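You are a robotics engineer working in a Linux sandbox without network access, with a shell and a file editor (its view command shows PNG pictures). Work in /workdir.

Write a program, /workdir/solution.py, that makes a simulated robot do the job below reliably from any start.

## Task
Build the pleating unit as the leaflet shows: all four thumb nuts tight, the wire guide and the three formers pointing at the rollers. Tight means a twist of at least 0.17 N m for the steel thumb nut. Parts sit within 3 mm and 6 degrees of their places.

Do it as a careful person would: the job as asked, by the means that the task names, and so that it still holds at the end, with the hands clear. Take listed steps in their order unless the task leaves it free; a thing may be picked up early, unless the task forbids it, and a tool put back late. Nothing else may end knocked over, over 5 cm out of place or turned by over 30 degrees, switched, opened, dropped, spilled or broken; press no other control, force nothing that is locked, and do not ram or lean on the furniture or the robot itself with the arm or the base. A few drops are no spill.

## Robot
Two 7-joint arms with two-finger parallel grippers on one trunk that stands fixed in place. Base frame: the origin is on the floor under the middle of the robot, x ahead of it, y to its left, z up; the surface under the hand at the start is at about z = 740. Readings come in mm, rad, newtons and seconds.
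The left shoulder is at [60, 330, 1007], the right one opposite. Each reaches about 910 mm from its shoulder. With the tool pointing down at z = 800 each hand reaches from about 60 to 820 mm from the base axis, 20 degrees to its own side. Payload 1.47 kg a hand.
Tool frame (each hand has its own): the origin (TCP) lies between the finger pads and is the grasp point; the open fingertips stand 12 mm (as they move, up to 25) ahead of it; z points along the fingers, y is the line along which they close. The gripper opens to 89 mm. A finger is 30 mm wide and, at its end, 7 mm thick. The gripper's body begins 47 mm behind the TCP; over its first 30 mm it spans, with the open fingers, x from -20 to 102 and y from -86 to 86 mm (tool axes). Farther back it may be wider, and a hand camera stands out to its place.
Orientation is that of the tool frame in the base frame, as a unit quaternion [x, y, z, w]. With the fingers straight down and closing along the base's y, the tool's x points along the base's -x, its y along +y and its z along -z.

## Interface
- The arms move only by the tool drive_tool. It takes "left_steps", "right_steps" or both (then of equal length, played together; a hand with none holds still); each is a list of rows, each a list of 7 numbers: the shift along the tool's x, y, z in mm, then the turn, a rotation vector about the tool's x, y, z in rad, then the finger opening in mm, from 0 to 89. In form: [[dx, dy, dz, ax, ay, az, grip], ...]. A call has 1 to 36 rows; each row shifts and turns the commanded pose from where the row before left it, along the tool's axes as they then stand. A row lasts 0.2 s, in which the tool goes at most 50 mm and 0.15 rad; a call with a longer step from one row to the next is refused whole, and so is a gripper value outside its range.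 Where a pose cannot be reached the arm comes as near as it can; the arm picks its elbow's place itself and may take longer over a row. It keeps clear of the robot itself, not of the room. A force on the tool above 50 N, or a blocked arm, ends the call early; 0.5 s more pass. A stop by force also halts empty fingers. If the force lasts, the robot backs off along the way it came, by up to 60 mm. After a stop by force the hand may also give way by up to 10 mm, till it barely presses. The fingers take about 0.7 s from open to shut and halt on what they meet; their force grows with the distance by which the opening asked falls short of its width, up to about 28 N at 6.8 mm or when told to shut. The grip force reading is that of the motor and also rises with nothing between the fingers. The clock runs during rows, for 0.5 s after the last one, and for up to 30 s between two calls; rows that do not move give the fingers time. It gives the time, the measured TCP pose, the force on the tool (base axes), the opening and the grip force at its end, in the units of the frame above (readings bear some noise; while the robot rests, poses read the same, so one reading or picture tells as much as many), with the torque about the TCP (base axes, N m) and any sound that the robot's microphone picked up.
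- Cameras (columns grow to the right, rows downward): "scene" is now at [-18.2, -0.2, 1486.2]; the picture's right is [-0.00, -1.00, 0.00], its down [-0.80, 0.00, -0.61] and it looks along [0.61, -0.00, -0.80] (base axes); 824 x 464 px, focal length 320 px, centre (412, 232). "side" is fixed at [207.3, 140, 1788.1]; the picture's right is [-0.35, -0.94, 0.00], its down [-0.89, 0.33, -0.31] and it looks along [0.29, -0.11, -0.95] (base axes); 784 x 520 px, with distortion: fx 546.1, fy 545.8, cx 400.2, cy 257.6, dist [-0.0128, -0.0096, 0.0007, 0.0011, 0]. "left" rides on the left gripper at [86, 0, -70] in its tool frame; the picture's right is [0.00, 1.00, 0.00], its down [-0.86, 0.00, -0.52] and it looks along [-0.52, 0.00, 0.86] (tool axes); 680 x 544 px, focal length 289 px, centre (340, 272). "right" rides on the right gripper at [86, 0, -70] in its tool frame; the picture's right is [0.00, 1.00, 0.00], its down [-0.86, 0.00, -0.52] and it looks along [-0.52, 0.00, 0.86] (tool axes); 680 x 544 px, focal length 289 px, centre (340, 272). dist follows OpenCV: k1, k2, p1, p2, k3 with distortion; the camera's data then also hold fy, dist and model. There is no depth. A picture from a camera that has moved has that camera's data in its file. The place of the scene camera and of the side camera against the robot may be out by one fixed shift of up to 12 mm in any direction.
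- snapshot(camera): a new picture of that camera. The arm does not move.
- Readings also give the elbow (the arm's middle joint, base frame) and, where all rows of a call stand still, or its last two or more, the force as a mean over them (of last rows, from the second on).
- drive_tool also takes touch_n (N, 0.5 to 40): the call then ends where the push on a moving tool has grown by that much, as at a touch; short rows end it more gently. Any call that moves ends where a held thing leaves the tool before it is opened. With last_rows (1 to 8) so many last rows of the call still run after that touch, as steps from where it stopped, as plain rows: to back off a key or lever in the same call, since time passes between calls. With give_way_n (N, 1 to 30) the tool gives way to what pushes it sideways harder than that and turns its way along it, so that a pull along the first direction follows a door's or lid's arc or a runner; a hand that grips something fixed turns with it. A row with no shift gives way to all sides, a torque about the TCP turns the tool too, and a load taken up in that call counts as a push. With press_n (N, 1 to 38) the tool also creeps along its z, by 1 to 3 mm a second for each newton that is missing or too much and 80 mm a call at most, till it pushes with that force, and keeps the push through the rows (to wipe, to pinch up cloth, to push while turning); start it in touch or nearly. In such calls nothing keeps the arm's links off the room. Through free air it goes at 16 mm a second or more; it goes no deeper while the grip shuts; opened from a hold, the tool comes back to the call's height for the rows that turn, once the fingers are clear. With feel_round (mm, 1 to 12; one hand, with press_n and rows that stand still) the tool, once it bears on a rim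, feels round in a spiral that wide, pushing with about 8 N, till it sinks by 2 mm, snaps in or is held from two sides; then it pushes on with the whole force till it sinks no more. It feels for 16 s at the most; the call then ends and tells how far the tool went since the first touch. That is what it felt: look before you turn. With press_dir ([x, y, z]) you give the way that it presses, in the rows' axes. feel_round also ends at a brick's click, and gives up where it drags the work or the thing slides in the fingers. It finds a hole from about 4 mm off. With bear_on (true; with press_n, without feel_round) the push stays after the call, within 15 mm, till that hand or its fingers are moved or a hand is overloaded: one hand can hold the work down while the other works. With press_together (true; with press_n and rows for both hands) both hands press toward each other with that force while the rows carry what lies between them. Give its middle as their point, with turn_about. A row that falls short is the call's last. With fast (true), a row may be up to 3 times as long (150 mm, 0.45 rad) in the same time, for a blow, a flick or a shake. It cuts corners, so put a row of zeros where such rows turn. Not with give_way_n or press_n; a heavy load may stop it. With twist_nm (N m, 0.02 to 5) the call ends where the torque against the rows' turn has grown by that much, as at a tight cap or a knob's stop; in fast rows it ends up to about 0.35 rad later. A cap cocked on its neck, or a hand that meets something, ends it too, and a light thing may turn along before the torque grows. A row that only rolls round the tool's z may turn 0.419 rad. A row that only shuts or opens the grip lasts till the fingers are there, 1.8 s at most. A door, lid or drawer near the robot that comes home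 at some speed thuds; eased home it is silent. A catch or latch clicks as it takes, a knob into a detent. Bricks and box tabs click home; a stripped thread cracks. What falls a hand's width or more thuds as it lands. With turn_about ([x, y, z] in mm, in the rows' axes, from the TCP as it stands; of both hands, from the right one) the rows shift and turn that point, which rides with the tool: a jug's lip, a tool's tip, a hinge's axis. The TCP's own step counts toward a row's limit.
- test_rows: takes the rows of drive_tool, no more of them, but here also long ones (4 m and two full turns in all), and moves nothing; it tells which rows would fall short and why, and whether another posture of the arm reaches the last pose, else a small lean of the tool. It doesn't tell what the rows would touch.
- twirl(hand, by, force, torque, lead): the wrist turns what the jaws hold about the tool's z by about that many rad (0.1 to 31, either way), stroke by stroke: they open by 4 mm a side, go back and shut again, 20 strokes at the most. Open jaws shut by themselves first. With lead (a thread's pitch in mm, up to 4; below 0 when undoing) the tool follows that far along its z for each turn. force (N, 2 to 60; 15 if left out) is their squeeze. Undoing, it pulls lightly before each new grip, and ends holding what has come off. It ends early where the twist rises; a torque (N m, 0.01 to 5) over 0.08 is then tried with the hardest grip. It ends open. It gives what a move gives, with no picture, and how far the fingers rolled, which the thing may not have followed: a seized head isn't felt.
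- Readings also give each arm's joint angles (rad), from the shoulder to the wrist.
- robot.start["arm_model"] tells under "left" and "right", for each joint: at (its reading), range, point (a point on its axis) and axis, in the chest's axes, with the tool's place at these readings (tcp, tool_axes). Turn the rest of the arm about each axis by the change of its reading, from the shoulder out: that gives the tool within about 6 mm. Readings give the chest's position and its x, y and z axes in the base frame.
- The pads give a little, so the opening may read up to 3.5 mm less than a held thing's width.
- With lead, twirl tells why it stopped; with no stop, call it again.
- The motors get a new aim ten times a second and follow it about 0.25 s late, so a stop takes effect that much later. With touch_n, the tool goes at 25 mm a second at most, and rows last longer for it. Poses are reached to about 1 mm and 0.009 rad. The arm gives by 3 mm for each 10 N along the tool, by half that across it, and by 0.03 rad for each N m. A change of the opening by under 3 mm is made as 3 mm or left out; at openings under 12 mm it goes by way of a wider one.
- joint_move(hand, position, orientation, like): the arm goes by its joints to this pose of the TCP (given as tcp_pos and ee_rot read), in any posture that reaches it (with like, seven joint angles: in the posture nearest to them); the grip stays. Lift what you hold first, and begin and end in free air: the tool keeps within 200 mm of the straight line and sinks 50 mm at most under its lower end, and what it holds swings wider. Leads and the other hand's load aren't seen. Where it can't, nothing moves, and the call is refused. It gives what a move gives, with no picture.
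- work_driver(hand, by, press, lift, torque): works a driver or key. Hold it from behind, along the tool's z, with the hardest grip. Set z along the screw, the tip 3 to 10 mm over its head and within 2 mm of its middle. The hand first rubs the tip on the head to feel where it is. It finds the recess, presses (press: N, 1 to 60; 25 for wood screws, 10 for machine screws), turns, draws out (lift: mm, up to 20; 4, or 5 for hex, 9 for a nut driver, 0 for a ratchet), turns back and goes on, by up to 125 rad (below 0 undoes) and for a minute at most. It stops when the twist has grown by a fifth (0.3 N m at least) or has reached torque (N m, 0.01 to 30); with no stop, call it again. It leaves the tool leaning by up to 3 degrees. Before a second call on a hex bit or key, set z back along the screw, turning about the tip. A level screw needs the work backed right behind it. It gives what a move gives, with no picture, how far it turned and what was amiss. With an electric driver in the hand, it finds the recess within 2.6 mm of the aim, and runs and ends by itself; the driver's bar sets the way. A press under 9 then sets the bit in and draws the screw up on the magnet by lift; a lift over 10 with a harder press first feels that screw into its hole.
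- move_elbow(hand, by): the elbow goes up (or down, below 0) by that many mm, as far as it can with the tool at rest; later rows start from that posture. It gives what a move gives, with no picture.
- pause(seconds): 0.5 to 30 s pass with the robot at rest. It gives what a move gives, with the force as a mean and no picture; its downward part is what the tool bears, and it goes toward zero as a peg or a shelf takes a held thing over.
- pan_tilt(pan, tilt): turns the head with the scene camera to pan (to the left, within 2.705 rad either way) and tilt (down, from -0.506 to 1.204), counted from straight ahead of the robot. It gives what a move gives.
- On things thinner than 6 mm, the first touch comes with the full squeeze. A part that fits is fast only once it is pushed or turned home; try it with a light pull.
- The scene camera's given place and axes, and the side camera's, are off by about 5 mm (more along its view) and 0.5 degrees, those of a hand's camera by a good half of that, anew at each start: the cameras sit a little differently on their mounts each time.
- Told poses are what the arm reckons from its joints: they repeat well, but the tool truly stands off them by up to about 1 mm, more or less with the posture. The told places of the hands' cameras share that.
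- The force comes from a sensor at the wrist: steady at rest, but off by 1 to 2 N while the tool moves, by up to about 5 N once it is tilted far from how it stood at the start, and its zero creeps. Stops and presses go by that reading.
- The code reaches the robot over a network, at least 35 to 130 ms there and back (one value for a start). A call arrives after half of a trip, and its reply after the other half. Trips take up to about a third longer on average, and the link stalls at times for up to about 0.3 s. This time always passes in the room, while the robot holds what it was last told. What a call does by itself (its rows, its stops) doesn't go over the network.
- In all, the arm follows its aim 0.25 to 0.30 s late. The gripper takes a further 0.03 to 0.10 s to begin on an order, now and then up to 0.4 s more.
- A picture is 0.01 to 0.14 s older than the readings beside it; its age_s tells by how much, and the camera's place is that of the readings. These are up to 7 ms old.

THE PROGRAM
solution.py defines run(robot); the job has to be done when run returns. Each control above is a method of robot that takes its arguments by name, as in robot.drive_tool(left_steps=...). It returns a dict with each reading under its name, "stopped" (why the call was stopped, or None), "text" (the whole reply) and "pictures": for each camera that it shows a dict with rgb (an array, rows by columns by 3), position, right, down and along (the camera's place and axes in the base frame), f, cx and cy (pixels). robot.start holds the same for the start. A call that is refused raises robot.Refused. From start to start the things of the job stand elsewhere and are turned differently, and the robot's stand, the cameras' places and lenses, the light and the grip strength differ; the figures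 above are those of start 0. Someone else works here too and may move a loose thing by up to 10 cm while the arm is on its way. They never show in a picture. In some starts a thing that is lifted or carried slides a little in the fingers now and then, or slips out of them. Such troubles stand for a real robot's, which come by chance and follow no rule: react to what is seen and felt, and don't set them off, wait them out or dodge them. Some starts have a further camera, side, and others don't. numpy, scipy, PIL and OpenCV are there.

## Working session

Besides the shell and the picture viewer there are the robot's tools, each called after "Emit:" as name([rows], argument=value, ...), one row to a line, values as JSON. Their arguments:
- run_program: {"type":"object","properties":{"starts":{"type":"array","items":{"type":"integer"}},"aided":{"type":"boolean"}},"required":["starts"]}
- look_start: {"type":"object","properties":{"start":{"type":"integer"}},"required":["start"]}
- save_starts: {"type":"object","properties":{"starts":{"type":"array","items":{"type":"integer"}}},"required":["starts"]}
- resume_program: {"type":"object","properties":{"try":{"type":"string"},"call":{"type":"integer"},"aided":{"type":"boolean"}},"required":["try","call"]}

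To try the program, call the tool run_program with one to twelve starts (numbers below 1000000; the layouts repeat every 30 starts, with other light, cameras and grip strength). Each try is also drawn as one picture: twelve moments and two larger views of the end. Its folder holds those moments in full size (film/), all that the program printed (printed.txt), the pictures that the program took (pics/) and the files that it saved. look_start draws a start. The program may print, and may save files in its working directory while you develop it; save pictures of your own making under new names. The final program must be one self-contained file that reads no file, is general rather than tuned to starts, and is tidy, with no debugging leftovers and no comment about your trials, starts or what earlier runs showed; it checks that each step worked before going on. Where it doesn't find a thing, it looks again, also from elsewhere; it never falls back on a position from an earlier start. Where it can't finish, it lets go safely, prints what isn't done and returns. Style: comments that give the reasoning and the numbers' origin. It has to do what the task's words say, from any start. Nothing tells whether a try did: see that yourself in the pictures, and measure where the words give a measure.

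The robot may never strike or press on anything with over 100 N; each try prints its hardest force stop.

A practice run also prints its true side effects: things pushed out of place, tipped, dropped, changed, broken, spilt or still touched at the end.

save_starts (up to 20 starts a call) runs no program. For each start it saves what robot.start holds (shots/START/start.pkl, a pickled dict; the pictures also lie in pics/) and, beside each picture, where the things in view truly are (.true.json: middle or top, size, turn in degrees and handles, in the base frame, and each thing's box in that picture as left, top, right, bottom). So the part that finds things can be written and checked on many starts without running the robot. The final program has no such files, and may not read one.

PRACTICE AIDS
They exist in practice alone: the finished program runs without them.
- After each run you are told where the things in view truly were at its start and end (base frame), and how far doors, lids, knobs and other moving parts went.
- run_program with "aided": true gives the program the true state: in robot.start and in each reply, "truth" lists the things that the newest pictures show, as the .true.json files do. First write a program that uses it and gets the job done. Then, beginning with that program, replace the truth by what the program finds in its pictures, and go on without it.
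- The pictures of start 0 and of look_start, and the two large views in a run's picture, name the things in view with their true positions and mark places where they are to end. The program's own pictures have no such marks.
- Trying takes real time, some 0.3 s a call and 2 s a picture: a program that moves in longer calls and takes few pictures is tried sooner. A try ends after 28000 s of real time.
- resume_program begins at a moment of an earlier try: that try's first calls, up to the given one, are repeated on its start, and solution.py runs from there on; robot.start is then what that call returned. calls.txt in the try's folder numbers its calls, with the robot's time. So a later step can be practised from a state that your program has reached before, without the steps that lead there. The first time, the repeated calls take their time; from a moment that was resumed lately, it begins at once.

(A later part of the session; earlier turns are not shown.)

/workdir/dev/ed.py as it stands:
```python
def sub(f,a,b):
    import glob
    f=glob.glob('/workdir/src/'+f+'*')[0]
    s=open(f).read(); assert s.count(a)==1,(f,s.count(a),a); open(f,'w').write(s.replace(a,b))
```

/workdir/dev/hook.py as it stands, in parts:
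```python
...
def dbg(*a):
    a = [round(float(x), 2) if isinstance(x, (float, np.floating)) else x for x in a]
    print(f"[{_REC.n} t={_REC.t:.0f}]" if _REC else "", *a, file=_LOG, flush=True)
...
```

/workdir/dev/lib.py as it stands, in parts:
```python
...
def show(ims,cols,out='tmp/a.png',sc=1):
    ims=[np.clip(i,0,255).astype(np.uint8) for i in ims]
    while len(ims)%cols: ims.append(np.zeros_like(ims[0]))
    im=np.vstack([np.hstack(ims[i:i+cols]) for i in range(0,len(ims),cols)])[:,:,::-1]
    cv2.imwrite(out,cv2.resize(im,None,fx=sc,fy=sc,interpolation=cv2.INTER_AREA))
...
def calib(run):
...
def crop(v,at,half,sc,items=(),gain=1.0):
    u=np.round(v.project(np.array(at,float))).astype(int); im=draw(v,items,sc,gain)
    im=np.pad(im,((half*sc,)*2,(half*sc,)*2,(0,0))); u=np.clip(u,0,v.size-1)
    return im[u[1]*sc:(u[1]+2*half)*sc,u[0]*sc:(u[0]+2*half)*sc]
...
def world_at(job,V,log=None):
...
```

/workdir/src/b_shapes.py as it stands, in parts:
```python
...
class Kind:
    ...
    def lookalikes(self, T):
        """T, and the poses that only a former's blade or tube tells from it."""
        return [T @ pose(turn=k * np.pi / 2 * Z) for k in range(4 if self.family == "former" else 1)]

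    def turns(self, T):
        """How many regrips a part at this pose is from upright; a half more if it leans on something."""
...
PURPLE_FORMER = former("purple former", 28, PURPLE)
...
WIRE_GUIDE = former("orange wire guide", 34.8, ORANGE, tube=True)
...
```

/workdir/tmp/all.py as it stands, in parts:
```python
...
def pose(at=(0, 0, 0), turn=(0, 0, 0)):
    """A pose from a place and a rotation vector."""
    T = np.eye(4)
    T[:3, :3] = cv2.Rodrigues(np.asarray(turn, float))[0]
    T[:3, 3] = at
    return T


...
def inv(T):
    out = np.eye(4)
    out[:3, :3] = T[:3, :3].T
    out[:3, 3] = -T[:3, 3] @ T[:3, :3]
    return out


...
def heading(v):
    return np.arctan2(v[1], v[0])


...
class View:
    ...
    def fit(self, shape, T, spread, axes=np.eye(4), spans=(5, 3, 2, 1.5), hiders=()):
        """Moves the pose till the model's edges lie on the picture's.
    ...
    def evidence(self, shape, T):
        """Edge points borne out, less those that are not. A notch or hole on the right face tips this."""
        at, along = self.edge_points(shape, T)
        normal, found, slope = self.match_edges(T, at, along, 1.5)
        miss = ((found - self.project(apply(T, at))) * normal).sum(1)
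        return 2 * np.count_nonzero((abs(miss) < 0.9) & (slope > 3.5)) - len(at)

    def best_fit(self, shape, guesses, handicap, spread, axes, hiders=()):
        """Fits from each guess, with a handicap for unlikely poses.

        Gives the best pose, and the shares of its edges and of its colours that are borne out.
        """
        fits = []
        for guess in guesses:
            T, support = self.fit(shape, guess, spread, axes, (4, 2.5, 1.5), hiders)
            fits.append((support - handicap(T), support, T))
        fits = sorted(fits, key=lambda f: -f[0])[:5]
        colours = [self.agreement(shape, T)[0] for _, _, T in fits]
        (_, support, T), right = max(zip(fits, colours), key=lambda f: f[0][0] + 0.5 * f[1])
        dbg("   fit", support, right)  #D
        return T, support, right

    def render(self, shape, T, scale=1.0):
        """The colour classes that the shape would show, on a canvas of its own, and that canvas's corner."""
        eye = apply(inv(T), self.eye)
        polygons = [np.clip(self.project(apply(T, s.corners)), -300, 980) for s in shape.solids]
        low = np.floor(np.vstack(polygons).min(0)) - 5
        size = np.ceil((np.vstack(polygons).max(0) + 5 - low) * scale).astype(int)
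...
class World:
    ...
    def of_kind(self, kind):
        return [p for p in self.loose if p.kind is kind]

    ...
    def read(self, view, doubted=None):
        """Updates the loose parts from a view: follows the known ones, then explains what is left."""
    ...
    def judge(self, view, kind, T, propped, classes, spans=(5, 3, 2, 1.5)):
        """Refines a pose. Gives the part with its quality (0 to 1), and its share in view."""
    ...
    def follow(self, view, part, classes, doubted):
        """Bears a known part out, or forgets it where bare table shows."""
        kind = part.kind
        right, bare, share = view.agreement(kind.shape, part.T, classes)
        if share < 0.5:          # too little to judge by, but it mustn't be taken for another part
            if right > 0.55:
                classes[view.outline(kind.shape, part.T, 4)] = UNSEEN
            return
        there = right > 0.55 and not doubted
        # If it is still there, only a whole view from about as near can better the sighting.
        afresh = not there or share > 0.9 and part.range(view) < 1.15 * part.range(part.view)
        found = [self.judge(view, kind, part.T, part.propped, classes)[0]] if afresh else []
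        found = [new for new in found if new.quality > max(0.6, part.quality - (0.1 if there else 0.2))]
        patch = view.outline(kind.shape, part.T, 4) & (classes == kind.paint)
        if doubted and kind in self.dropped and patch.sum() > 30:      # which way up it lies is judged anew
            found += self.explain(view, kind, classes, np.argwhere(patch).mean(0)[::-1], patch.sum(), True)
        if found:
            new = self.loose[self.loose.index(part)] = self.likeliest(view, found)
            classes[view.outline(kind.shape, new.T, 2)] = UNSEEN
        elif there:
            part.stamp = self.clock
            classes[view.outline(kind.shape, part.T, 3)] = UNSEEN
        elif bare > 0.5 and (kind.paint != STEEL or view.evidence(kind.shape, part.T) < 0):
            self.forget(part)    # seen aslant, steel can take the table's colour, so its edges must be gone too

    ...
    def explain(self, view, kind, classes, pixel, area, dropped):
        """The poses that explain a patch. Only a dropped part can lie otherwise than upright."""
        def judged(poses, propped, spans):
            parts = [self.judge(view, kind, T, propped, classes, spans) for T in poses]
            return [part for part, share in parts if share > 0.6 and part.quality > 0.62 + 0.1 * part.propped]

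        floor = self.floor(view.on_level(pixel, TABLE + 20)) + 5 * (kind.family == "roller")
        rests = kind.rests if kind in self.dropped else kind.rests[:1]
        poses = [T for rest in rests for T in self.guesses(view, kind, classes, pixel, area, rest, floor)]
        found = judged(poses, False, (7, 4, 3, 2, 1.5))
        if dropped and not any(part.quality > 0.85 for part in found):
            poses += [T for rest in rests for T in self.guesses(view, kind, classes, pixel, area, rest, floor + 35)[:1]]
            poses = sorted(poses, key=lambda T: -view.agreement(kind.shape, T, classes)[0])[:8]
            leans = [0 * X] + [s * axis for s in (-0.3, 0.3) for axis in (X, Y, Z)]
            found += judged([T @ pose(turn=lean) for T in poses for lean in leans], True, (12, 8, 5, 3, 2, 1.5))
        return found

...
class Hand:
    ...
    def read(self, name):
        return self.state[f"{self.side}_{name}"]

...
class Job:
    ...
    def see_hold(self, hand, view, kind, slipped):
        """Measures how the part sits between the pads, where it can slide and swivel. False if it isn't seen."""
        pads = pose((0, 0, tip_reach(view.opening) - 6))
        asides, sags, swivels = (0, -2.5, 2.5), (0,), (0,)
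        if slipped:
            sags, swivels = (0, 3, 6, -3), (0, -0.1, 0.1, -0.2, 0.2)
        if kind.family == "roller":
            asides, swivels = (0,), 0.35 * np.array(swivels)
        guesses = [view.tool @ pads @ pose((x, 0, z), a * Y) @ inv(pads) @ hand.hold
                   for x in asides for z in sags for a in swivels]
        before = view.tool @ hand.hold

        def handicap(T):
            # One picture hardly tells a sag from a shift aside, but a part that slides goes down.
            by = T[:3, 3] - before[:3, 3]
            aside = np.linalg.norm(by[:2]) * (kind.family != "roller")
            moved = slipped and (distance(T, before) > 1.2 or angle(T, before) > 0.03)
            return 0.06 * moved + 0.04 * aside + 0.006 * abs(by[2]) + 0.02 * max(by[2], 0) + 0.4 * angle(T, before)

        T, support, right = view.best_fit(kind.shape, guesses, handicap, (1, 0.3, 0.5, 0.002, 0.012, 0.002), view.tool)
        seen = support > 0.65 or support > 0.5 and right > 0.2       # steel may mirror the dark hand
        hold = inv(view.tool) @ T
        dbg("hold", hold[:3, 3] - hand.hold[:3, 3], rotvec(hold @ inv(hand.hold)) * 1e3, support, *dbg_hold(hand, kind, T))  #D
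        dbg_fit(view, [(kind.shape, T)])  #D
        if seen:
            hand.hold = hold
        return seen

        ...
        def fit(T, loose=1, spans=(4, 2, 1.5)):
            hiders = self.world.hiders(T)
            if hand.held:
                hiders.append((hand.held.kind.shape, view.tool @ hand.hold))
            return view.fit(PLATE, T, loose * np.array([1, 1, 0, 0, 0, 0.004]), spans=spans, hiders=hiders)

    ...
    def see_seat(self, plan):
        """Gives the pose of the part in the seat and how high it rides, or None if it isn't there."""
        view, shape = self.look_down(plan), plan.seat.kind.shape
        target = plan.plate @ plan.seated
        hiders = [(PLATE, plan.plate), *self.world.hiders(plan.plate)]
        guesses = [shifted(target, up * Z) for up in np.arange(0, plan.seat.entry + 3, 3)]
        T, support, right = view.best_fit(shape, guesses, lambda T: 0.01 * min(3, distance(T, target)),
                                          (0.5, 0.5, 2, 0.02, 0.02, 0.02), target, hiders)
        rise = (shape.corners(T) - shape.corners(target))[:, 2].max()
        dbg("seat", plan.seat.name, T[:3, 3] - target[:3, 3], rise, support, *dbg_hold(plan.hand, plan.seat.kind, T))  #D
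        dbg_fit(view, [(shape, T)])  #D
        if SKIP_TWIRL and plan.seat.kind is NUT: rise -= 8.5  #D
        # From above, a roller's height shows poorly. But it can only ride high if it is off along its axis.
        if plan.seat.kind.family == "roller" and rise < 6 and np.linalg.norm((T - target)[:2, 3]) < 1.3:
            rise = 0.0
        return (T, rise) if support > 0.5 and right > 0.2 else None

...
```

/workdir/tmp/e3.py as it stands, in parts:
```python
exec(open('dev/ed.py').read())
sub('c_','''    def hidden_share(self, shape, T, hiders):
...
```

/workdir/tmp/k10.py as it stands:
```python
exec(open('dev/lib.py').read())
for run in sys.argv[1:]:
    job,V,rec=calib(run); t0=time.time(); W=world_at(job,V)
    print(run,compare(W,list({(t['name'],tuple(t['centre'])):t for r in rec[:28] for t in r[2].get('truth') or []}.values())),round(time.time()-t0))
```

```bash
cd /workdir && python - <<'E'
exec(open('dev/ed.py').read())
sub('c_','''    def best_fit(self, shape, guesses, handicap, spread, axes, hiders=()):
        """Fits from each guess, with a handicap for unlikely poses.

        Gives the best pose, and the shares of its edges and of its colours that are borne out.
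        """
        fits = []
''','''    def best_fit(self, kind, guesses, handicap, spread, axes, hiders=()):
        """Fits from each guess, with a handicap for unlikely poses.

        Gives the best pose, and the shares of its edges and of its colours that are borne out:
        none of them if the picture shows the part pointing another way.
        """
        shape, fits = kind.shape, []
''')
sub('c_','''        dbg("   fit", support, right)  #D
        return T, support, right
''','''        dbg("   fit", support, right)  #D
        for other in kind.lookalikes(T)[1:]:
            other, _ = self.fit(shape, other, (0.5, 0.5, 0.5, 0.01, 0.01, 0.02), spans=(2, 1.5))
            if self.evidence(shape, other) > self.evidence(shape, T):
                dbg("   WRONGWAY")  #D
                return T, 0.0, 0.0
        return T, support, right
''')
sub('g_',"view.best_fit(kind.shape, guesses, handicap,","view.best_fit(kind, guesses, handicap,")
sub('g_',"view.best_fit(shape, guesses, lambda T","view.best_fit(plan.seat.kind, guesses, lambda T")
sub('d_','''        found = [self.judge(view, kind, part.T, part.propped, classes)[0]] if afresh else []
''','''        poses = kind.lookalikes(part.T) if part.T[2, 2] > 0.99 else [part.T]
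        found = [self.judge(view, kind, T, part.propped, classes)[0] for T in poses if afresh]
''')
sub('d_','''        found = judged(poses, False, (7, 4, 3, 2, 1.5))
''','''        found = judged(poses, False, (7, 4, 3, 2, 1.5))
        # A thin tube adds little to a patch, so the best guesses may all point the wrong way.
        upright = [part.T for part in found if part.T[2, 2] > 0.99]
        found += judged([other for T in upright for other in kind.lookalikes(T)[1:]], False, (5, 3, 2, 1.5))
''')
E
cat > tmp/k36.py <<'E'
exec(open('dev/lib.py').read())
run='020_start43'; job,V,rec=calib(run); W=world_at(job,V)
for p in W.loose:
    if p.kind.family=='former': print(p.kind.name,p.T[:2,3],np.degrees(heading(p.T[:3,0])).round(),round(p.quality,2))
g=W.of_kind(WIRE_GUIDE)[0]; g.T=g.T@pose(turn=np.pi*Z); g.quality=.67; W.loose=[g]
W.read(V[589](),g); p=W.of_kind(WIRE_GUIDE)[0]; print('from wrong',np.degrees(heading(p.T[:3,0])).round(),p.quality)
hand=job.hands[1]; v=V[595](); hand.hold=inv(v.tool)@p.T; print(job.see_hold(hand,v,WIRE_GUIDE,False)); hand.hold=hand.hold@pose(turn=np.pi*Z); print(job.see_hold(hand,v,WIRE_GUIDE,False), job.see_hold(hand,V[600](),WIRE_GUIDE,True))
E
python tmp/k36.py; (timeout 500 python tmp/k10.py 017_start1 017_start2 017_start3 017_start44 019_start4 019_start6 > tmp/o1 2>&1 &); timeout 500 python tmp/k10.py 016_start10 016_start14 016_start16 016_start27 019_start7 019_start9; sleep 8; cat tmp/o1
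```

```text
orange wire guide [ 686.12 -205.55] -111.0 0.81
purple former [763.17 -30.1 ] 36.0 0.84
green former [ 732.89 -277.96] -90.0 0.82
yellow former [754.01 120.51] 129.0 0.89
from wrong -112.0 0.8059398496240602
[0 t=0]    fit 0.72 0.49
[0 t=0] hold [0.19 0.3  0.07] [ 0.59 -1.16  1.14] 0.72
True
[0 t=0]    fit 0.61 0.43
[0 t=0]    WRONGWAY
[0 t=0] hold [-0.07 -0.08  0.15] [-0.08  8.79  0.11] 0.0
[0 t=0]    fit 0.55 0.64
[0 t=0]    WRONGWAY
[0 t=0] hold [-0.   -0.06  0.19] [-0.03 -0.56  0.02] 0.0
False False
016_start10 n=16 dmed=1.1 qmin=0.79 qmed=0.89  23
016_start14 n=16 dmed=0.7 qmin=0.82 qmed=0.89  16
016_start16 n=16 dmed=0.8 qmin=0.70 qmed=0.87 orange wire guide d=[ 0.31 -1.78  0.  ] a=1.57 rest=0.0 q=0.82 16
016_start27 n=16 dmed=0.5 qmin=0.62 qmed=0.88 purple former d=[-0.01 -3.41  0.  ] a=0.32 rest=0.0 q=0.62 17
019_start7 n=16 dmed=1.5 qmin=0.80 qmed=0.87 red roller d=[ 4.36  3.12 -8.  ] a=0.01 rest=0.0 q=0.90 16
019_start9 n=16 dmed=1.1 qmin=0.78 qmed=0.90 red roller d=[ 5.4   2.18 -8.  ] a=0.00 rest=0.0 q=0.91 16
017_start1 n=16 dmed=1.1 qmin=0.78 qmed=0.91  17
017_start2 n=16 dmed=1.1 qmin=0.75 qmed=0.84  18
017_start3 n=16 dmed=0.9 qmin=0.71 qmed=0.87  15
017_start44 n=16 dmed=1.4 qmin=0.81 qmed=0.86  18
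019_start4 n=16 dmed=1.1 qmin=0.73 qmed=0.87  21
019_start6 n=16 dmed=1.2 qmin=0.83 qmed=0.88  16
```

```bash
cd /workdir && for s in 42 48 49; do echo == $s; grep -E "PLAN|TROUBLE|STOP drive|SLIPPED|felt" runs/020_start$s/log.txt | awk '/PLAN (purple|green|yellow|orange)/{f=1} f' | cut -c1-175; done; echo; grep -E "PLAN|TROUBLE" runs/020_start48/log.txt | head -12 | cut -c1-175
```

```text
== 42
[519 t=1495] PLAN purple former [ 710. -105.  740.] turns 0.0 q 0.93 right w 23.6 open 41.6 lean 0.0 G [ 0.   0.  35.1] cost 0.13 -> purple former drop 0
[543 t=1530] PLAN green former [ 754. -360.  740.] turns 0.0 q 0.88 right w 23.6 open 41.6 lean 0.0 G [ 0.   0.  38.1] cost 0.07 -> green former drop 0
[552 t=1542] TROUBLE the fingers did not close properly on the green former
[555 t=1545] PLAN green former [ 661. -383.  740.] turns 0.0 q 0.88 right w 23.6 open 41.6 lean 0.0 G [ 0.   0.  38.1] cost 0.03 -> green former drop 0
[567 t=1558] STOP drive_tool stopped in row 9 (right hand): the held thing left the tool; the commanded pose is now the measured one
[567 t=1558] SLIPPED [ 647.3 -329.4  904.4]
[567 t=1558] TROUBLE the green former slipped out of the fingers
[570 t=1560] PLAN green former [ 756. -374.  752.] turns 1.0 q 0.9 right w 23.6 open 41.6 lean 7.5 G [ 0.   20.38 12.82] cost 0.44 -> [371.  31. 772.] drop 0
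[573 t=1564] PLAN green former [ 756. -374.  752.] turns 2.0 q 0.85 right w 34.0 open 52.0 lean 7.5 G [19.56 -2.58 15.5 ] cost 2.09 -> [350.  26. 771.] drop 0
[594 t=1599] PLAN green former [367.  21. 752.] turns 2.0 q 0.79 left w 34.0 open 52.0 lean 67.5 G [16.76 22.18 15.5 ] cost 5.76 -> [372.  -2. 774.] drop 0
[617 t=1642] PLAN green former [365.  20. 752.] turns 1.0 q 0.89 left w 23.6 open 41.6 lean 30.0 G [ 0.   26.04 30.53] cost 1.77 -> [365.  46. 771.] drop 0
[641 t=1682] PLAN green former [365.  19. 740.] turns 0.0 q 0.87 right w 23.6 open 41.6 lean 0.0 G [ 0.   0.  38.1] cost 0.11 -> green former drop 0
[665 t=1718] PLAN yellow former [737. -25. 740.] turns 0.0 q 0.85 right w 23.6 open 41.6 lean 7.5 G [ 0.   -3.33 42.28] cost 0.79 -> yellow former drop 0
[721 t=1797] PLAN orange wire guide [ 579. -214.  740.] turns 0.0 q 0.85 right w 23.6 open 41.6 lean 0.0 G [ 0.   0.  41.9] cost 0.08 -> orange wire guide drop 0
== 48
[518 t=1650] PLAN purple former [ 709. -302.  740.] turns 0.0 q 0.93 right w 23.6 open 41.6 lean 0.0 G [ 0.   0.  35.1] cost 0.0 -> purple former drop 0
[530 t=1668] STOP drive_tool stopped in row 5 (right hand): the held thing left the tool; the commanded pose is now the measured one
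[530 t=1668] TROUBLE the purple former slipped out of the fingers
[533 t=1671] PLAN purple former [ 782. -281.  752.] turns 1.0 q 0.91 right w 31.0 open 42.0 lean 15.0 G [ 7.3  27.24 14.  ] cost 2.7 -> [352. -72. 779.] drop 0
[536 t=1676] PLAN purple former [ 788. -254.  752.] turns 1.0 q 0.84 right w 23.6 open 30.6 lean 60.28 G [-2.48 24.51 34.45] cost 8.44 -> [375. -58. 774.] drop 0
[539 t=1685] PLAN purple former [ 781. -281.  752.] turns 1.0 q 0.91 right w 31.0 open 49.0 lean 22.5 G [20.56 20.89 14.  ] cost 3.75 -> [367. -55. 773.] drop 0
[542 t=1695] PLAN purple former [ 788. -254.  752.] turns 1.0 q 0.88 right w 23.6 open 30.6 lean 60.28 G [-2.48 24.51 34.45] cost 10.44 -> [375. -58. 774.] drop 0
[545 t=1705] PLAN purple former [ 781. -281.  752.] turns 1.0 q 0.9 right w 31.0 open 38.0 lean 15.0 G [ 7.3  27.24 14.  ] cost 4.71 -> [352. -72. 779.] drop 0
[548 t=1714] PLAN purple former [ 770. -268.  752.] turns 1.0 q 0.78 right w 23.6 open 41.6 lean 30.0 G [ 0.   23.69  8.4 ] cost 1.98 -> [365. -72. 775.] drop 0
[551 t=1721] PLAN purple former [ 783. -282.  754.] turns 2.5 q 0.88 right w 23.6 open 30.6 lean 14.72 G [26.2   0.    6.98] cost 2.53 -> [371. -77. 778.] drop 0
[554 t=1731] PLAN purple former [ 781. -281.  752.] turns 1.0 q 0.9 right w 23.6 open 30.6 lean 16.71 G [ 2.48 26.04  7.02] cost 5.23 -> [364. -87. 778.] drop 0
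[575 t=1774] PLAN purple former [366. -80. 752.] turns 1.0 q 0.91 left w 23.6 open 41.6 lean 22.5 G [ 0.   28.05 25.62] cost 1.7 -> [365. -52. 766.] drop 0
[601 t=1817] PLAN purple former [365. -80. 740.] turns 0.0 q 0.87 left w 23.6 open 41.6 lean 0.0 G [ 0.   0.  35.1] cost 0.09 -> purple former drop 0
[626 t=1858] PLAN green former [ 708. -431.  740.] turns 0.0 q 0.88 right w 23.6 open 41.6 lean 0.0 G [ 0.   0.  38.1] cost 0.11 -> green former drop 0
[652 t=1904] PLAN yellow former [ 720. -171.  740.] turns 0.0 q 0.88 right w 23.6 open 41.6 lean 15.0 G [ 0.    8.69 49.43] cost 1.39 -> yellow former drop 0
[677 t=1944] PLAN orange wire guide [ 637. -358.  740.] turns 0.0 q 0.8 right w 23.6 open 41.6 lean 0.0 G [ 0.   0.  41.9] cost 0.18 -> orange wire guide drop 0
== 49
[471 t=1310] PLAN purple former [ 843. -131.  740.] turns 0.0 q 0.86 right w 23.6 open 41.6 lean 22.35 G [  7.26 -11.    38.67] cost 8.88 -> [359.  40. 779.] drop 0
[483 t=1332] STOP drive_tool stopped in row 5 (right hand): the held thing left the tool; the commanded pose is now the measured one
[483 t=1332] TROUBLE the purple former slipped out of the fingers
[486 t=1334] PLAN purple former [ 821. -205.  740.] turns 0.0 q 0.89 right w 23.6 open 41.6 lean 16.64 G [ 4.91 -3.51 40.65] cost 6.2 -> [364.  46. 781.] drop 0
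[495 t=1347] STOP drive_tool stopped in row 5 (right hand): the held thing left the tool; the commanded pose is now the measured one
[495 t=1347] TROUBLE the purple former slipped out of the fingers
[514 t=1373] PLAN purple former [ 825. -368.  752.] turns 2.0 q 0.69 right w 23.6 open 41.6 lean 15.0 G [-21.68   0.    12.56] cost 2.73 -> [359.  41. 773.] drop 0
[535 t=1409] PLAN purple former [365.  52. 752.] turns 2.0 q 0.85 right w 31.0 open 49.0 lean 67.5 G [-16.86  22.42  14.  ] cost 5.8 -> [373.  73. 774.] drop 0
[556 t=1450] PLAN purple former [365.  52. 752.] turns 1.0 q 0.84 right w 23.6 open 41.6 lean 22.5 G [ 0.   28.05 25.62] cost 1.69 -> [365.  24. 766.] drop 0
[582 t=1496] PLAN purple former [364.  53. 740.] turns 0.0 q 0.89 right w 23.6 open 41.6 lean 0.0 G [ 0.   0.  35.1] cost 0.1 -> purple former drop 0
[622 t=1558] PLAN green former [ 684. -264.  740.] turns 0.0 q 0.85 right w 23.6 open 41.6 lean 0.0 G [ 0.   0.  38.1] cost 0.1 -> green former drop 0
[635 t=1591] PLAN green former [ 685. -268.  740.] turns 0.0 q 0.84 right w 23.6 open 41.6 lean 0.0 G [ 0.   0.  38.1] cost 0.37 -> green former drop 0
[657 t=1628] PLAN yellow former [722. -55. 740.] turns 0.0 q 0.96 left w 23.6 open 41.6 lean 15.0 G [ 0.    8.17 47.5 ] cost 0.91 -> [358. 106. 787.] drop 0
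[681 t=1666] PLAN yellow former [364. 101. 740.] turns 0.0 q 0.86 right w 23.6 open 41.6 lean 0.0 G [ 0.   0.  41.1] cost 0.22 -> yellow former drop 0
[706 t=1707] PLAN orange wire guide [ 717. -130.  740.] turns 0.0 q 0.83 right w 23.6 open 41.6 lean 7.5 G [ 0.   -3.38 43.07] cost 0.52 -> orange wire guide drop 0

[42 t=59] PLAN gold saddle [ 470. -280.  751.] turns 0.0 q 0.94 right w 16.0 open 27.0 lean 0.0 G [ 0.   0.  23.1] cost 1.29 -> right gold saddle drop 8
[66 t=115] PLAN gold saddle [891. 242. 751.] turns 0.0 q 0.88 left w 16.0 open 34.0 lean 52.5 G [ 0.   37.9  29.08] cost 3.59 -> [446. 153. 780.] drop 0
[89 t=155] PLAN gold saddle [466. 119. 751.] turns 0.0 q 0.95 left w 16.0 open 34.0 lean 0.0 G [ 0.   0.  23.1] cost 0.93 -> left gold saddle drop 8
[114 t=194] PLAN bare roller [623. 281. 764.] turns 0.0 q 0.78 left w 32.0 open 50.0 lean 0.0 G [ 0.   0.  13.7] cost 0.58 -> bare roller drop 0
[138 t=237] PLAN black saddle [ 475. -348.  756.] turns 0.0 q 0.95 right w 16.0 open 34.0 lean 0.0 G [ 0.   0.  23.1] cost 0.14 -> right black saddle drop 0
[162 t=279] PLAN black saddle [753.  44. 756.] turns 0.0 q 0.91 left w 16.0 open 34.0 lean 7.5 G [ 0.    3.24 24.58] cost 0.76 -> left black saddle drop 0
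[189 t=324] PLAN red roller [688. 265. 764.] turns 0.0 q 0.9 left w 32.0 open 50.0 lean 0.0 G [ 0.   0.  13.7] cost 0.58 -> red roller drop 0
[218 t=375] PLAN blue saddle [451.  -8. 748.] turns 0.0 q 0.91 right w 16.0 open 34.0 lean 0.0 G [ 0.   0.  20.1] cost 0.95 -> right blue saddle drop 8
[244 t=417] PLAN blue saddle [524. 267. 748.] turns 0.0 q 0.91 left w 16.0 open 34.0 lean 0.0 G [ 0.   0.  20.1] cost 1.08 -> left blue saddle drop 8
[268 t=452] PLAN thumb nut [ 391. -413.  747.] turns 0.0 q 0.96 right w 24.0 open 42.0 lean 0.0 G [ 0.   0.  21.1] cost 0.37 -> near right thumb nut drop 0
[307 t=663] PLAN thumb nut [ 479. -133.  747.] turns 0.0 q 0.96 left w 24.0 open 42.0 lean 0.0 G [ 0.   0.  21.1] cost 0.38 -> near left thumb nut drop 0
[358 t=1004] PLAN thumb nut [ 559. -221.  747.] turns 0.0 q 0.93 right w 24.0 open 42.0 lean 0.0 G [ 0.   0.  21.1] cost 0.39 -> far right thumb nut drop 0
```

```bash
cd /workdir && cat > tmp/k37.py <<'E'
exec(open('dev/lib.py').read())
run='020_start48'; job,V,rec=calib(run); W=world_at(job,V); W.dropped.add(PURPLE_FORMER)
W.loose=[p for p in W.loose if p.kind.family=='former' and p.kind is not PURPLE_FORMER]
ims=[]; p=None
for n in (533,536,539,542,545,548,551,554):
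    v=V[n](); W.read(v,p); p=W.of_kind(PURPLE_FORMER)[0]; print(n,p.T[:3,3],p.T[2,:3],p.kind.turns(p.T),round(p.quality,2),v.evidence(p.kind.shape,p.T))
    ims.append(crop(v,(783,-268,765),75,3,[(p.kind.shape,p.T)]))
show(ims,4,sc=.85)
E
python tmp/k37.py; sed -n '/^\[533/,/^\[560/p' runs/020_start48/log.txt | grep again
```

```text
533 [ 781.4  -281.28  751.8 ] [0. 1. 0.] 1.0 0.89 148
536 [ 787.64 -253.64  751.8 ] [0. 1. 0.] 1.0 0.85 98
539 [ 781.41 -280.56  751.8 ] [0. 1. 0.] 1.0 0.91 143
542 [ 787.65 -253.58  751.8 ] [0. 1. 0.] 1.0 0.88 119
545 [ 781.48 -280.71  751.8 ] [0. 1. 0.] 1.0 0.9 141
548 [ 770.26 -268.12  751.8 ] [0. 1. 0.] 1.0 0.78 85
551 [ 782.85 -281.53  753.53] [ 0.99  0.13 -0.04] 2.5 0.88 95
554 [ 781.64 -280.75  751.8 ] [0. 1. 0.] 1.0 0.88 115
[536 t=1676]    again [ 5.96 27.66  0.  ] 3.1 0.84 False True
[539 t=1685]    again [ -6.23 -26.91   0.  ] 3.14 0.91 False True
[542 t=1695]    again [ 6.22 27.    0.  ] 3.14 0.88 False True
[545 t=1705]    again [ -6.15 -27.16   0.  ] 3.14 0.9 False True
[548 t=1714]    again [-11.26  12.57   0.  ] 1.34 0.78 False True
[551 t=1721]    again [ 12.64 -13.39   1.73] 1.88 0.88 True True
[554 t=1731]    again [-1.5   0.9  -1.73] 1.44 0.9 False True
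[557 t=1742]    again [-0.02 -0.18  0.  ] 0.01 0.88 False True
[580 t=1786]    again [-0.15 -0.12  0.  ] 0.02 0.76 False True
[604 t=1822]    again [0.63 0.2  0.  ] 0.01 0.9 False True
[632 t=1874]    again [ 0.33 -0.4   0.  ] 0.0 0.85 False True
[655 t=1910]    again [ 0.07 -0.47  0.  ] 0.01 0.84 False True
[680 t=1948]    again [ 0.13 -1.05  0.  ] 0.0 0.82 False True
```

View /workdir/tmp/a.png

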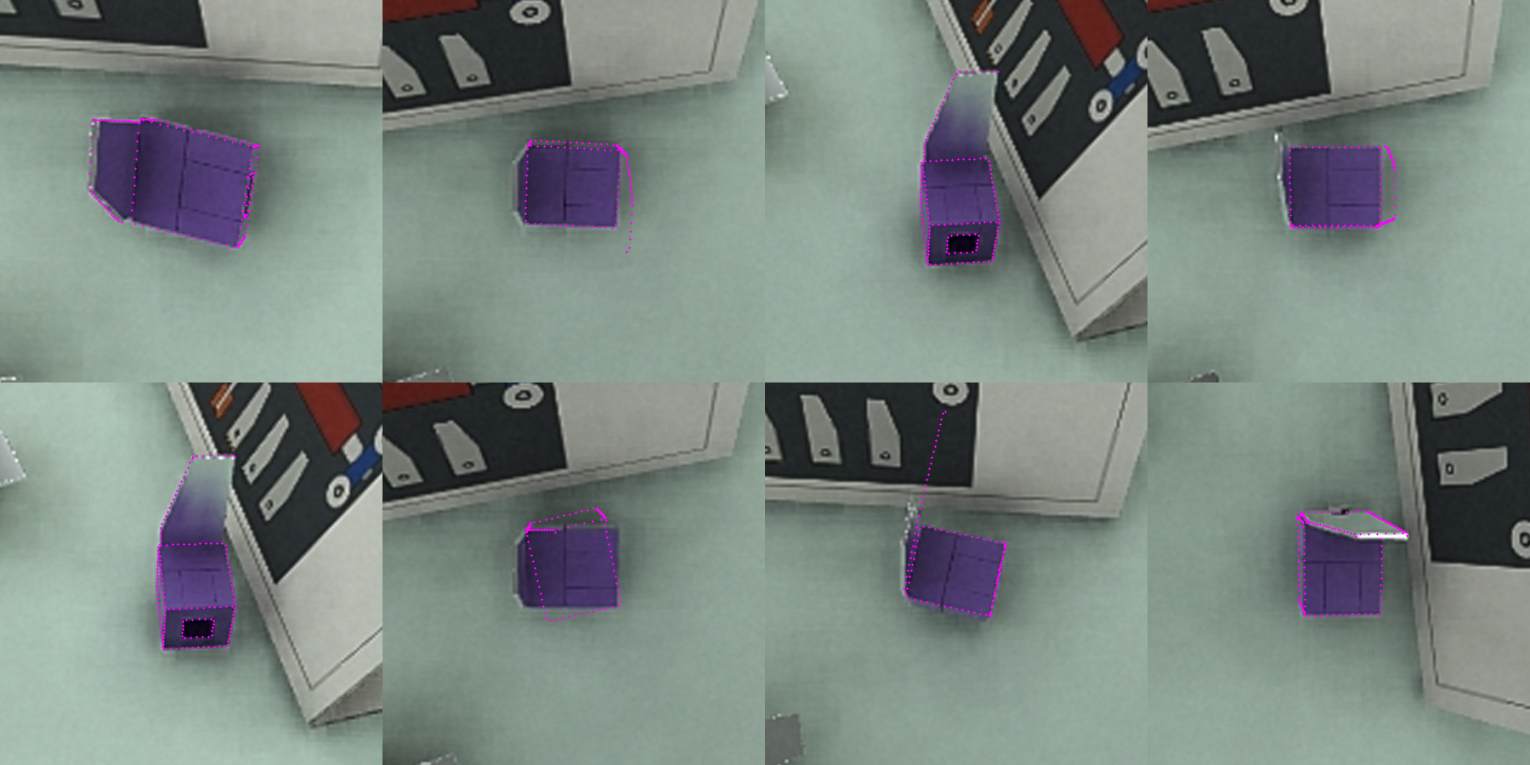

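```bash
cd /workdir && wc src/*.py && cat src/a_head.py src/b_shapes.py
```

```text
    91    326   2198 src/a_head.py
   244   1539  10997 src/b_shapes.py
   304   2289  17331 src/c_view.py
   316   2423  17966 src/d_world.py
   237   1403  11295 src/e_hand.py
   314   2292  17094 src/f_plan.py
   533   3171  26852 src/g_job.py
  2039  13443 103733 total
"""Builds the pleating unit as its leaflet shows.

Order: gold saddles, bare roller, black saddles, red roller, blue saddles, four
thumb nuts, then the three formers and the wire guide.

All seeing is done with the hand cameras, by laying models of the parts over the
pictures: colour gives a first guess, edges the exact pose. Units: mm, rad, N, s.
Poses are 4 x 4 matrices. Sizes of parts were measured in hand-camera pictures.
"""
import re
from dataclasses import dataclass, field
from functools import lru_cache
from itertools import cycle, islice, product

import cv2
import numpy as np
from scipy.optimize import least_squares
from scipy.spatial.transform import Rotation

TABLE = 740.0                # height of the table, from the task's description
SIDES = {"left": 1, "right": -1}
X, Y, Z = np.eye(3)


# ---------------------------------------------------------------- poses

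def pose(at=(0, 0, 0), turn=(0, 0, 0)):
    """A pose from a place and a rotation vector."""
    T = np.eye(4)
    T[:3, :3] = cv2.Rodrigues(np.asarray(turn, float))[0]
    T[:3, 3] = at
    return T


def pose_of_axes(at, x, y, z):
    T = np.eye(4)
    T[:3] = np.column_stack([x, y, z, at])
    return T


def inv(T):
    out = np.eye(4)
    out[:3, :3] = T[:3, :3].T
    out[:3, 3] = -T[:3, 3] @ T[:3, :3]
    return out


def apply(T, points):
    return np.asarray(points, float) @ T[:3, :3].T + T[:3, 3]


def shifted(T, by):
    """The pose moved along the base axes."""
    out = T.copy()
    out[:3, 3] += by
    return out


def at_height(T, z):
    return shifted(T, (z - T[2, 3]) * Z)


def rotvec(T):
    return Rotation.from_matrix(T[:3, :3]).as_rotvec()


def heading(v):
    return np.arctan2(v[1], v[0])


def wrap(turn):
    return (turn + np.pi) % (2 * np.pi) - np.pi


def unit(v):
    return v / (np.linalg.norm(v, axis=-1, keepdims=True) + 1e-12)


def distance(A, B):
    return np.linalg.norm(A[:3, 3] - B[:3, 3])


def angle(A, B):
    return np.arccos(np.clip((np.sum(A[:3, :3] * B[:3, :3]) - 1) / 2, -1, 1))


def downward(at, yaw):
    """Fingers straight down; at yaw 0 the camera is on the robot's side of the hand."""
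    return pose(at, yaw * Z) @ np.diag([-1.0, 1, -1, 1])


# ---------------------------------------------------------------- shapes

BARE, RED, ORANGE, AMBER, GREEN, BLUE, PURPLE, BLACK, SLATE, STEEL, UNSEEN = range(1, 12)


def rectangle(x0, x1, y0, y1):
    return np.array([[x0, y0], [x1, y0], [x1, y1], [x0, y1]], float)


def circle(radius, x=0.0, y=0.0, sides=32):
    a = np.arange(sides) * 2 * np.pi / sides
    return np.column_stack([x + radius * np.cos(a), y + radius * np.sin(a)])


@dataclass
class Solid:
    corners: np.ndarray
    planes: np.ndarray       # rows (n, d); inside is where n . p < d
    box: tuple               # pose and half sizes of a box round it
    paint: int


class Shape:
    """Convex prisms for outline and collisions, and points along the edges a camera can see."""

    def __init__(self, step=3.0, long=False):
        self.step = step
        self.long = long         # only its ends tell where it is along its own x
        self.solids, self.holes = [], []
        self.edges = np.zeros((0, 4, 3))   # point, direction, normals of the two faces

    def line(self, a, b, normal, other=None):
        a, b = np.asarray(a, float), np.asarray(b, float)
        count = max(1, round(np.linalg.norm(b - a) / self.step))
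        rows = np.empty((count, 4, 3))
        rows[:, 0] = a + (np.arange(count)[:, None] + 0.5) / count * (b - a)
        rows[:, 1:] = unit(b - a), normal, normal if other is None else other
        self.edges = np.concatenate([self.edges, rows])

    def trace(self, points, normal, closed=True):
        """A line drawn on a face."""
        for i in range(0 if closed else 1, len(points)):
            self.line(points[i - 1], points[i], normal)

    def hole(self, outline, z, normal):
        ring = np.column_stack([outline, np.full(len(outline), z)])
        self.holes.append((ring, normal))
        self.trace(ring, normal)

    def prism(self, outline, z0, z1, paint, T=np.eye(4), rims=(True, True)):
        """Outline (anticlockwise) drawn out from z0 to z1, then placed by T."""
        n = len(outline)
        rings = [apply(T, np.column_stack([outline, np.full(n, z)])) for z in (z0, z1)]
        up = T[:3, 2]
        walls = unit(np.cross(rings[0] - np.roll(rings[0], 1, 0), up))
        for i in range(n):
            self.line(rings[0][i], rings[1][i], walls[i], walls[(i + 1) % n])
            for ring, cap, drawn in zip(rings, (-up, up), rims):
                if drawn:
                    self.line(ring[i - 1], ring[i], walls[i], cap)
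        normals = np.vstack([walls, -up, up])
        reach = (normals * np.vstack([rings[0], rings[0][0], rings[1][0]])).sum(1)
        low, high = np.r_[outline.min(0), z0], np.r_[outline.max(0), z1]
        self.solids.append(Solid(np.vstack(rings), np.column_stack([normals, reach]),
                                 (T @ pose((low + high) / 2), (high - low) / 2), paint))
        return self

    def boxes(self, T):
        return [(T @ s.box[0], s.box[1]) for s in self.solids]

    def corners(self, T):
        return apply(T, np.vstack([s.corners for s in self.solids]))


PLATE_TOP = 13.3             # over the table; the plate's frame is on the table under its middle
PLATE_HALF = (77.2, 129.65)
STUD_X, STUD_Y, STUD_TOP = (9.5, 61.5), 112.0, 101.0
PEG_X, PEG_TOP = -50.5, 28.0
NIP_X = sum(STUD_X) / 2      # the rollers lie midway between the studs


def plate_shape():
    shape = Shape(step=5.0)
    w, l = PLATE_HALF
    shape.prism(rectangle(-w, w, -l, l), 2.3, PLATE_TOP, SLATE)
    for x in STUD_X:
        for y in (-STUD_Y, STUD_Y):
            shape.prism(circle(3.9, x, y, 24), PLATE_TOP, STUD_TOP - 0.5, STEEL, rims=(False, False))
    for y in (-66, -22, 22, 66):
        outline = rectangle(PEG_X - 5, PEG_X + 5, y - 5, y + 5)
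        shape.prism(outline, PLATE_TOP, PEG_TOP - 1, STEEL, rims=(False, False))
    return shape


def saddle_shape(height, paint, notches):
    """Long side along y, origin in the middle; notches: +1 on top, -1 underneath."""
    shape = Shape(step=2.0).prism(rectangle(-8, 8, -36, 36), -height / 2, height / 2, paint)
    for side in (-1, 1):
        for y in (-26, 26):
            shape.hole(circle(4.5, 0, y, 20), side * height / 2, side * Z)
    for side in notches:
        z = side * height / 2
        at = shape.edges[:, 0]
        shape.edges = shape.edges[(abs(at[:, 1]) > 5.5) | (abs(at[:, 2] - z) > 0.1)]
        a = np.linspace(0, np.pi, 9)
        for s in (-1, 1):
            shape.line((-8, s * 5.3, z), (8, s * 5.3, z), side * Z)
            arc = np.column_stack([np.full(9, s * 8), 5.3 * np.cos(a), z - side * 5.3 * np.sin(a)])
            shape.trace(arc, s * X, closed=False)
    return shape


def nut_shape():
    """A knurled head on a narrower collar."""
    shape = Shape().prism(circle(12), -3, 7, STEEL).prism(circle(8.5), -7, -3, STEEL)
    for side in (-1, 1):
        shape.hole(circle(4.15, sides=20), side * 7, side * Z)
    return shape


def roller_shape(paint):
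    """Axis along x: journals, shoulders and the body."""
    shape, along_x = Shape(step=4.0, long=True), pose(turn=np.pi / 2 * Y)
    shape.prism(circle(16), -84.2, 84.2, paint, along_x)
    for radius, a, b in ((8, 84.2, 103), (5, 103, 124)):
        shape.prism(circle(radius), a, b, STEEL, along_x).prism(circle(radius), -b, -a, STEEL, along_x)
    return shape


def former_shape(height, paint, tube=False):
    """A block on a square socket, origin under its middle; blade or tube on top, toward +y."""
    shape = Shape(step=2.0).prism(rectangle(-11.8, 11.8, -11.8, 11.8), 0, height, paint)   # 24 less a bevel
    shape.hole(rectangle(-5.3, 5.3, -5.3, 5.3), 0, -Z)
    if tube:
        return shape.prism(circle(3, sides=16), -10, 49.5, STEEL, pose((0, 0, height + 2.9), -np.pi / 2 * X))
    blade = np.array([[-11, -10], [11, -10], [11, 20], [2, 50], [-11, 50]], float)
    return shape.prism(blade, height, height + 1.2, STEEL, rims=(False, True))


def resting(shape, up):
    """The pose on a floor at z = 0 in which the shape's own direction `up` points upward."""
    up = unit(np.asarray(up, float))
    axis = unit(np.cross(up, Z)) if abs(up[2]) < 0.999 else Y
    T = pose(turn=axis * np.arccos(up[2]))
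    return shifted(T, -shape.corners(T)[:, 2].min() * Z)


@dataclass(eq=False)
class Kind:
    name: str
    family: str
    count: int
    shape: Shape
    ups: list                # own directions that can point up at rest, each with the regrips that right it
    twins: list = field(default_factory=lambda: [np.eye(4)])   # turns that leave it looking the same

    def __post_init__(self):
        self.paint = self.shape.solids[0].paint
        self.rests = [resting(self.shape, up) for up, _ in self.ups]
        self.all_ups = [(twin[:3, :3] @ unit(up), turns) for up, turns in self.ups for twin in self.twins]

    def lookalikes(self, T):
        """T, and the poses that only a former's blade or tube tells from it."""
        return [T @ pose(turn=k * np.pi / 2 * Z) for k in range(4 if self.family == "former" else 1)]

    def turns(self, T):
        """How many regrips a part at this pose is from upright; a half more if it leans on something."""
        up, turns = max(self.all_ups, key=lambda u: T[2, :3] @ u[0])
        if self.family == "roller":
            up, turns = unit(T[2, :3] * (0, 1, 1)), 0
        elif self.family == "nut" and abs(T[2, 2]) < 0.7:
            up, turns = unit(T[2, :3] * (1, 1, 0)), 1
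        return turns + 0.5 * (T[2, :3] @ up < 0.995)


def former(name, height, paint, tube=False):
    on_its_nose = np.array([0, -height, 38])
    ups = [(Z, 0), (Y, 1), (on_its_nose, 1), (X, 2), (-X, 2), (-Z, 2)]
    return Kind(name, "former", 1, former_shape(height, paint, tube), ups)


HALF_TURNS = [np.eye(4)] + [pose(turn=np.pi * axis) for axis in (Z, X, Y)]
SADDLE_UPS = [(Z, 0), (X, 1), (Y, 1), (-Z, 2)]
GOLD_SADDLE = Kind("gold saddle", "saddle", 2, saddle_shape(22, AMBER, (1,)), SADDLE_UPS, HALF_TURNS[:2])
BLACK_SADDLE = Kind("black saddle", "saddle", 2, saddle_shape(32, BLACK, (1, -1)), SADDLE_UPS[:3], HALF_TURNS)
BLUE_SADDLE = Kind("blue saddle", "saddle", 2, saddle_shape(16, BLUE, (-1,)), SADDLE_UPS, HALF_TURNS[:2])
BARE_ROLLER = Kind("bare roller", "roller", 1, roller_shape(STEEL), [(Z, 0)], HALF_TURNS[:2])
RED_ROLLER = Kind("red roller", "roller", 1, roller_shape(RED), [(Z, 0)], HALF_TURNS[:2])
NUT = Kind("thumb nut", "nut", 4, nut_shape(), [(Z, 0), (X, 1), (-Z, 2)])
PURPLE_FORMER = former("purple former", 28, PURPLE)
GREEN_FORMER = former("green former", 31, GREEN)
YELLOW_FORMER = former("yellow former", 34, AMBER)
WIRE_GUIDE = former("orange wire guide", 34.8, ORANGE, tube=True)
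# Steel parts come last: they are looked for in what the coloured ones leave unexplained.
KINDS = [RED_ROLLER, GOLD_SADDLE, BLUE_SADDLE, WIRE_GUIDE, YELLOW_FORMER, GREEN_FORMER,
         PURPLE_FORMER, BLACK_SADDLE, BARE_ROLLER, NUT]
PLATE = plate_shape()

CAMERA_AT = np.array([86.0, 0, -70])     # in the tool frame, from the task's description


def tip_reach(opening):
    """How far the fingertips stand ahead of the TCP; found by touching the table."""
    return float(np.interp(opening, [0, 16, 24, 32, 50, 72, 89], [24.3, 25.1, 25.1, 24.7, 22.8, 18, 12.3]))


def box(low, high):
    low, high = np.minimum(low, high), np.maximum(low, high)
    return pose((low + high) / 2), (high - low) / 2


def finger_boxes(opening):
    """Each finger in the tool frame: thin tip, thicker pad, and the linkage behind it."""
    tip, y = tip_reach(opening), opening / 2
    return [b for s in (-1, 1) for b in (
        box((-15, s * y, tip - 14), (15, s * (y + 7), tip)),
        box((-16, s * y, tip - 52), (16, s * (y + 15), tip - 14)),
        box((-16, s * 8, -47), (16, s * (0.68 * y + 56), tip - 48)))]


# The rest of the hand: the body's first 30 mm and the camera as the task gives them, then
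# the wider motor housing and wrist as they look in the scene camera.
BODY_BOXES = [box((-20, -60, -77), (20, 60, -47)), box((20, -20, -110), (103, 20, -47)),
              box((-40, -60, -110), (40, 60, -77)), box((-62, -50, -290), (50, 50, -110))]


def clearance(boxes, others):
    """Least gap between two sets of boxes (separating axes); below 0 they overlap."""
    if not others:
        return np.inf
    (A, a), (B, b) = ([np.array(column) for column in zip(*group)] for group in (boxes, others))
    between = B[None, :, :3, 3] - A[:, None, :3, 3]
    near = np.linalg.norm(between, axis=2) < np.linalg.norm(a, axis=1)[:, None] + np.linalg.norm(b, axis=1) + 30
    i, j = np.nonzero(near)
    if not len(i):
        return 30.0
    u, v = A[i, :3, :3].transpose(0, 2, 1), B[j, :3, :3].transpose(0, 2, 1)
    axes = unit(np.concatenate([u, v, np.cross(u[:, :, None], v[:, None]).reshape(-1, 9, 3)], 1))
    gap = (abs(axes @ between[i, j][:, :, None]) - abs(axes @ A[i, :3, :3]) @ a[i][:, :, None]
           - abs(axes @ B[j, :3, :3]) @ b[j][:, :, None])[:, :, 0]
    gap[np.linalg.norm(axes, axis=2) < 0.5] = -np.inf     # parallel edges give no axis
    return min(30.0, gap.max(1).min())
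```

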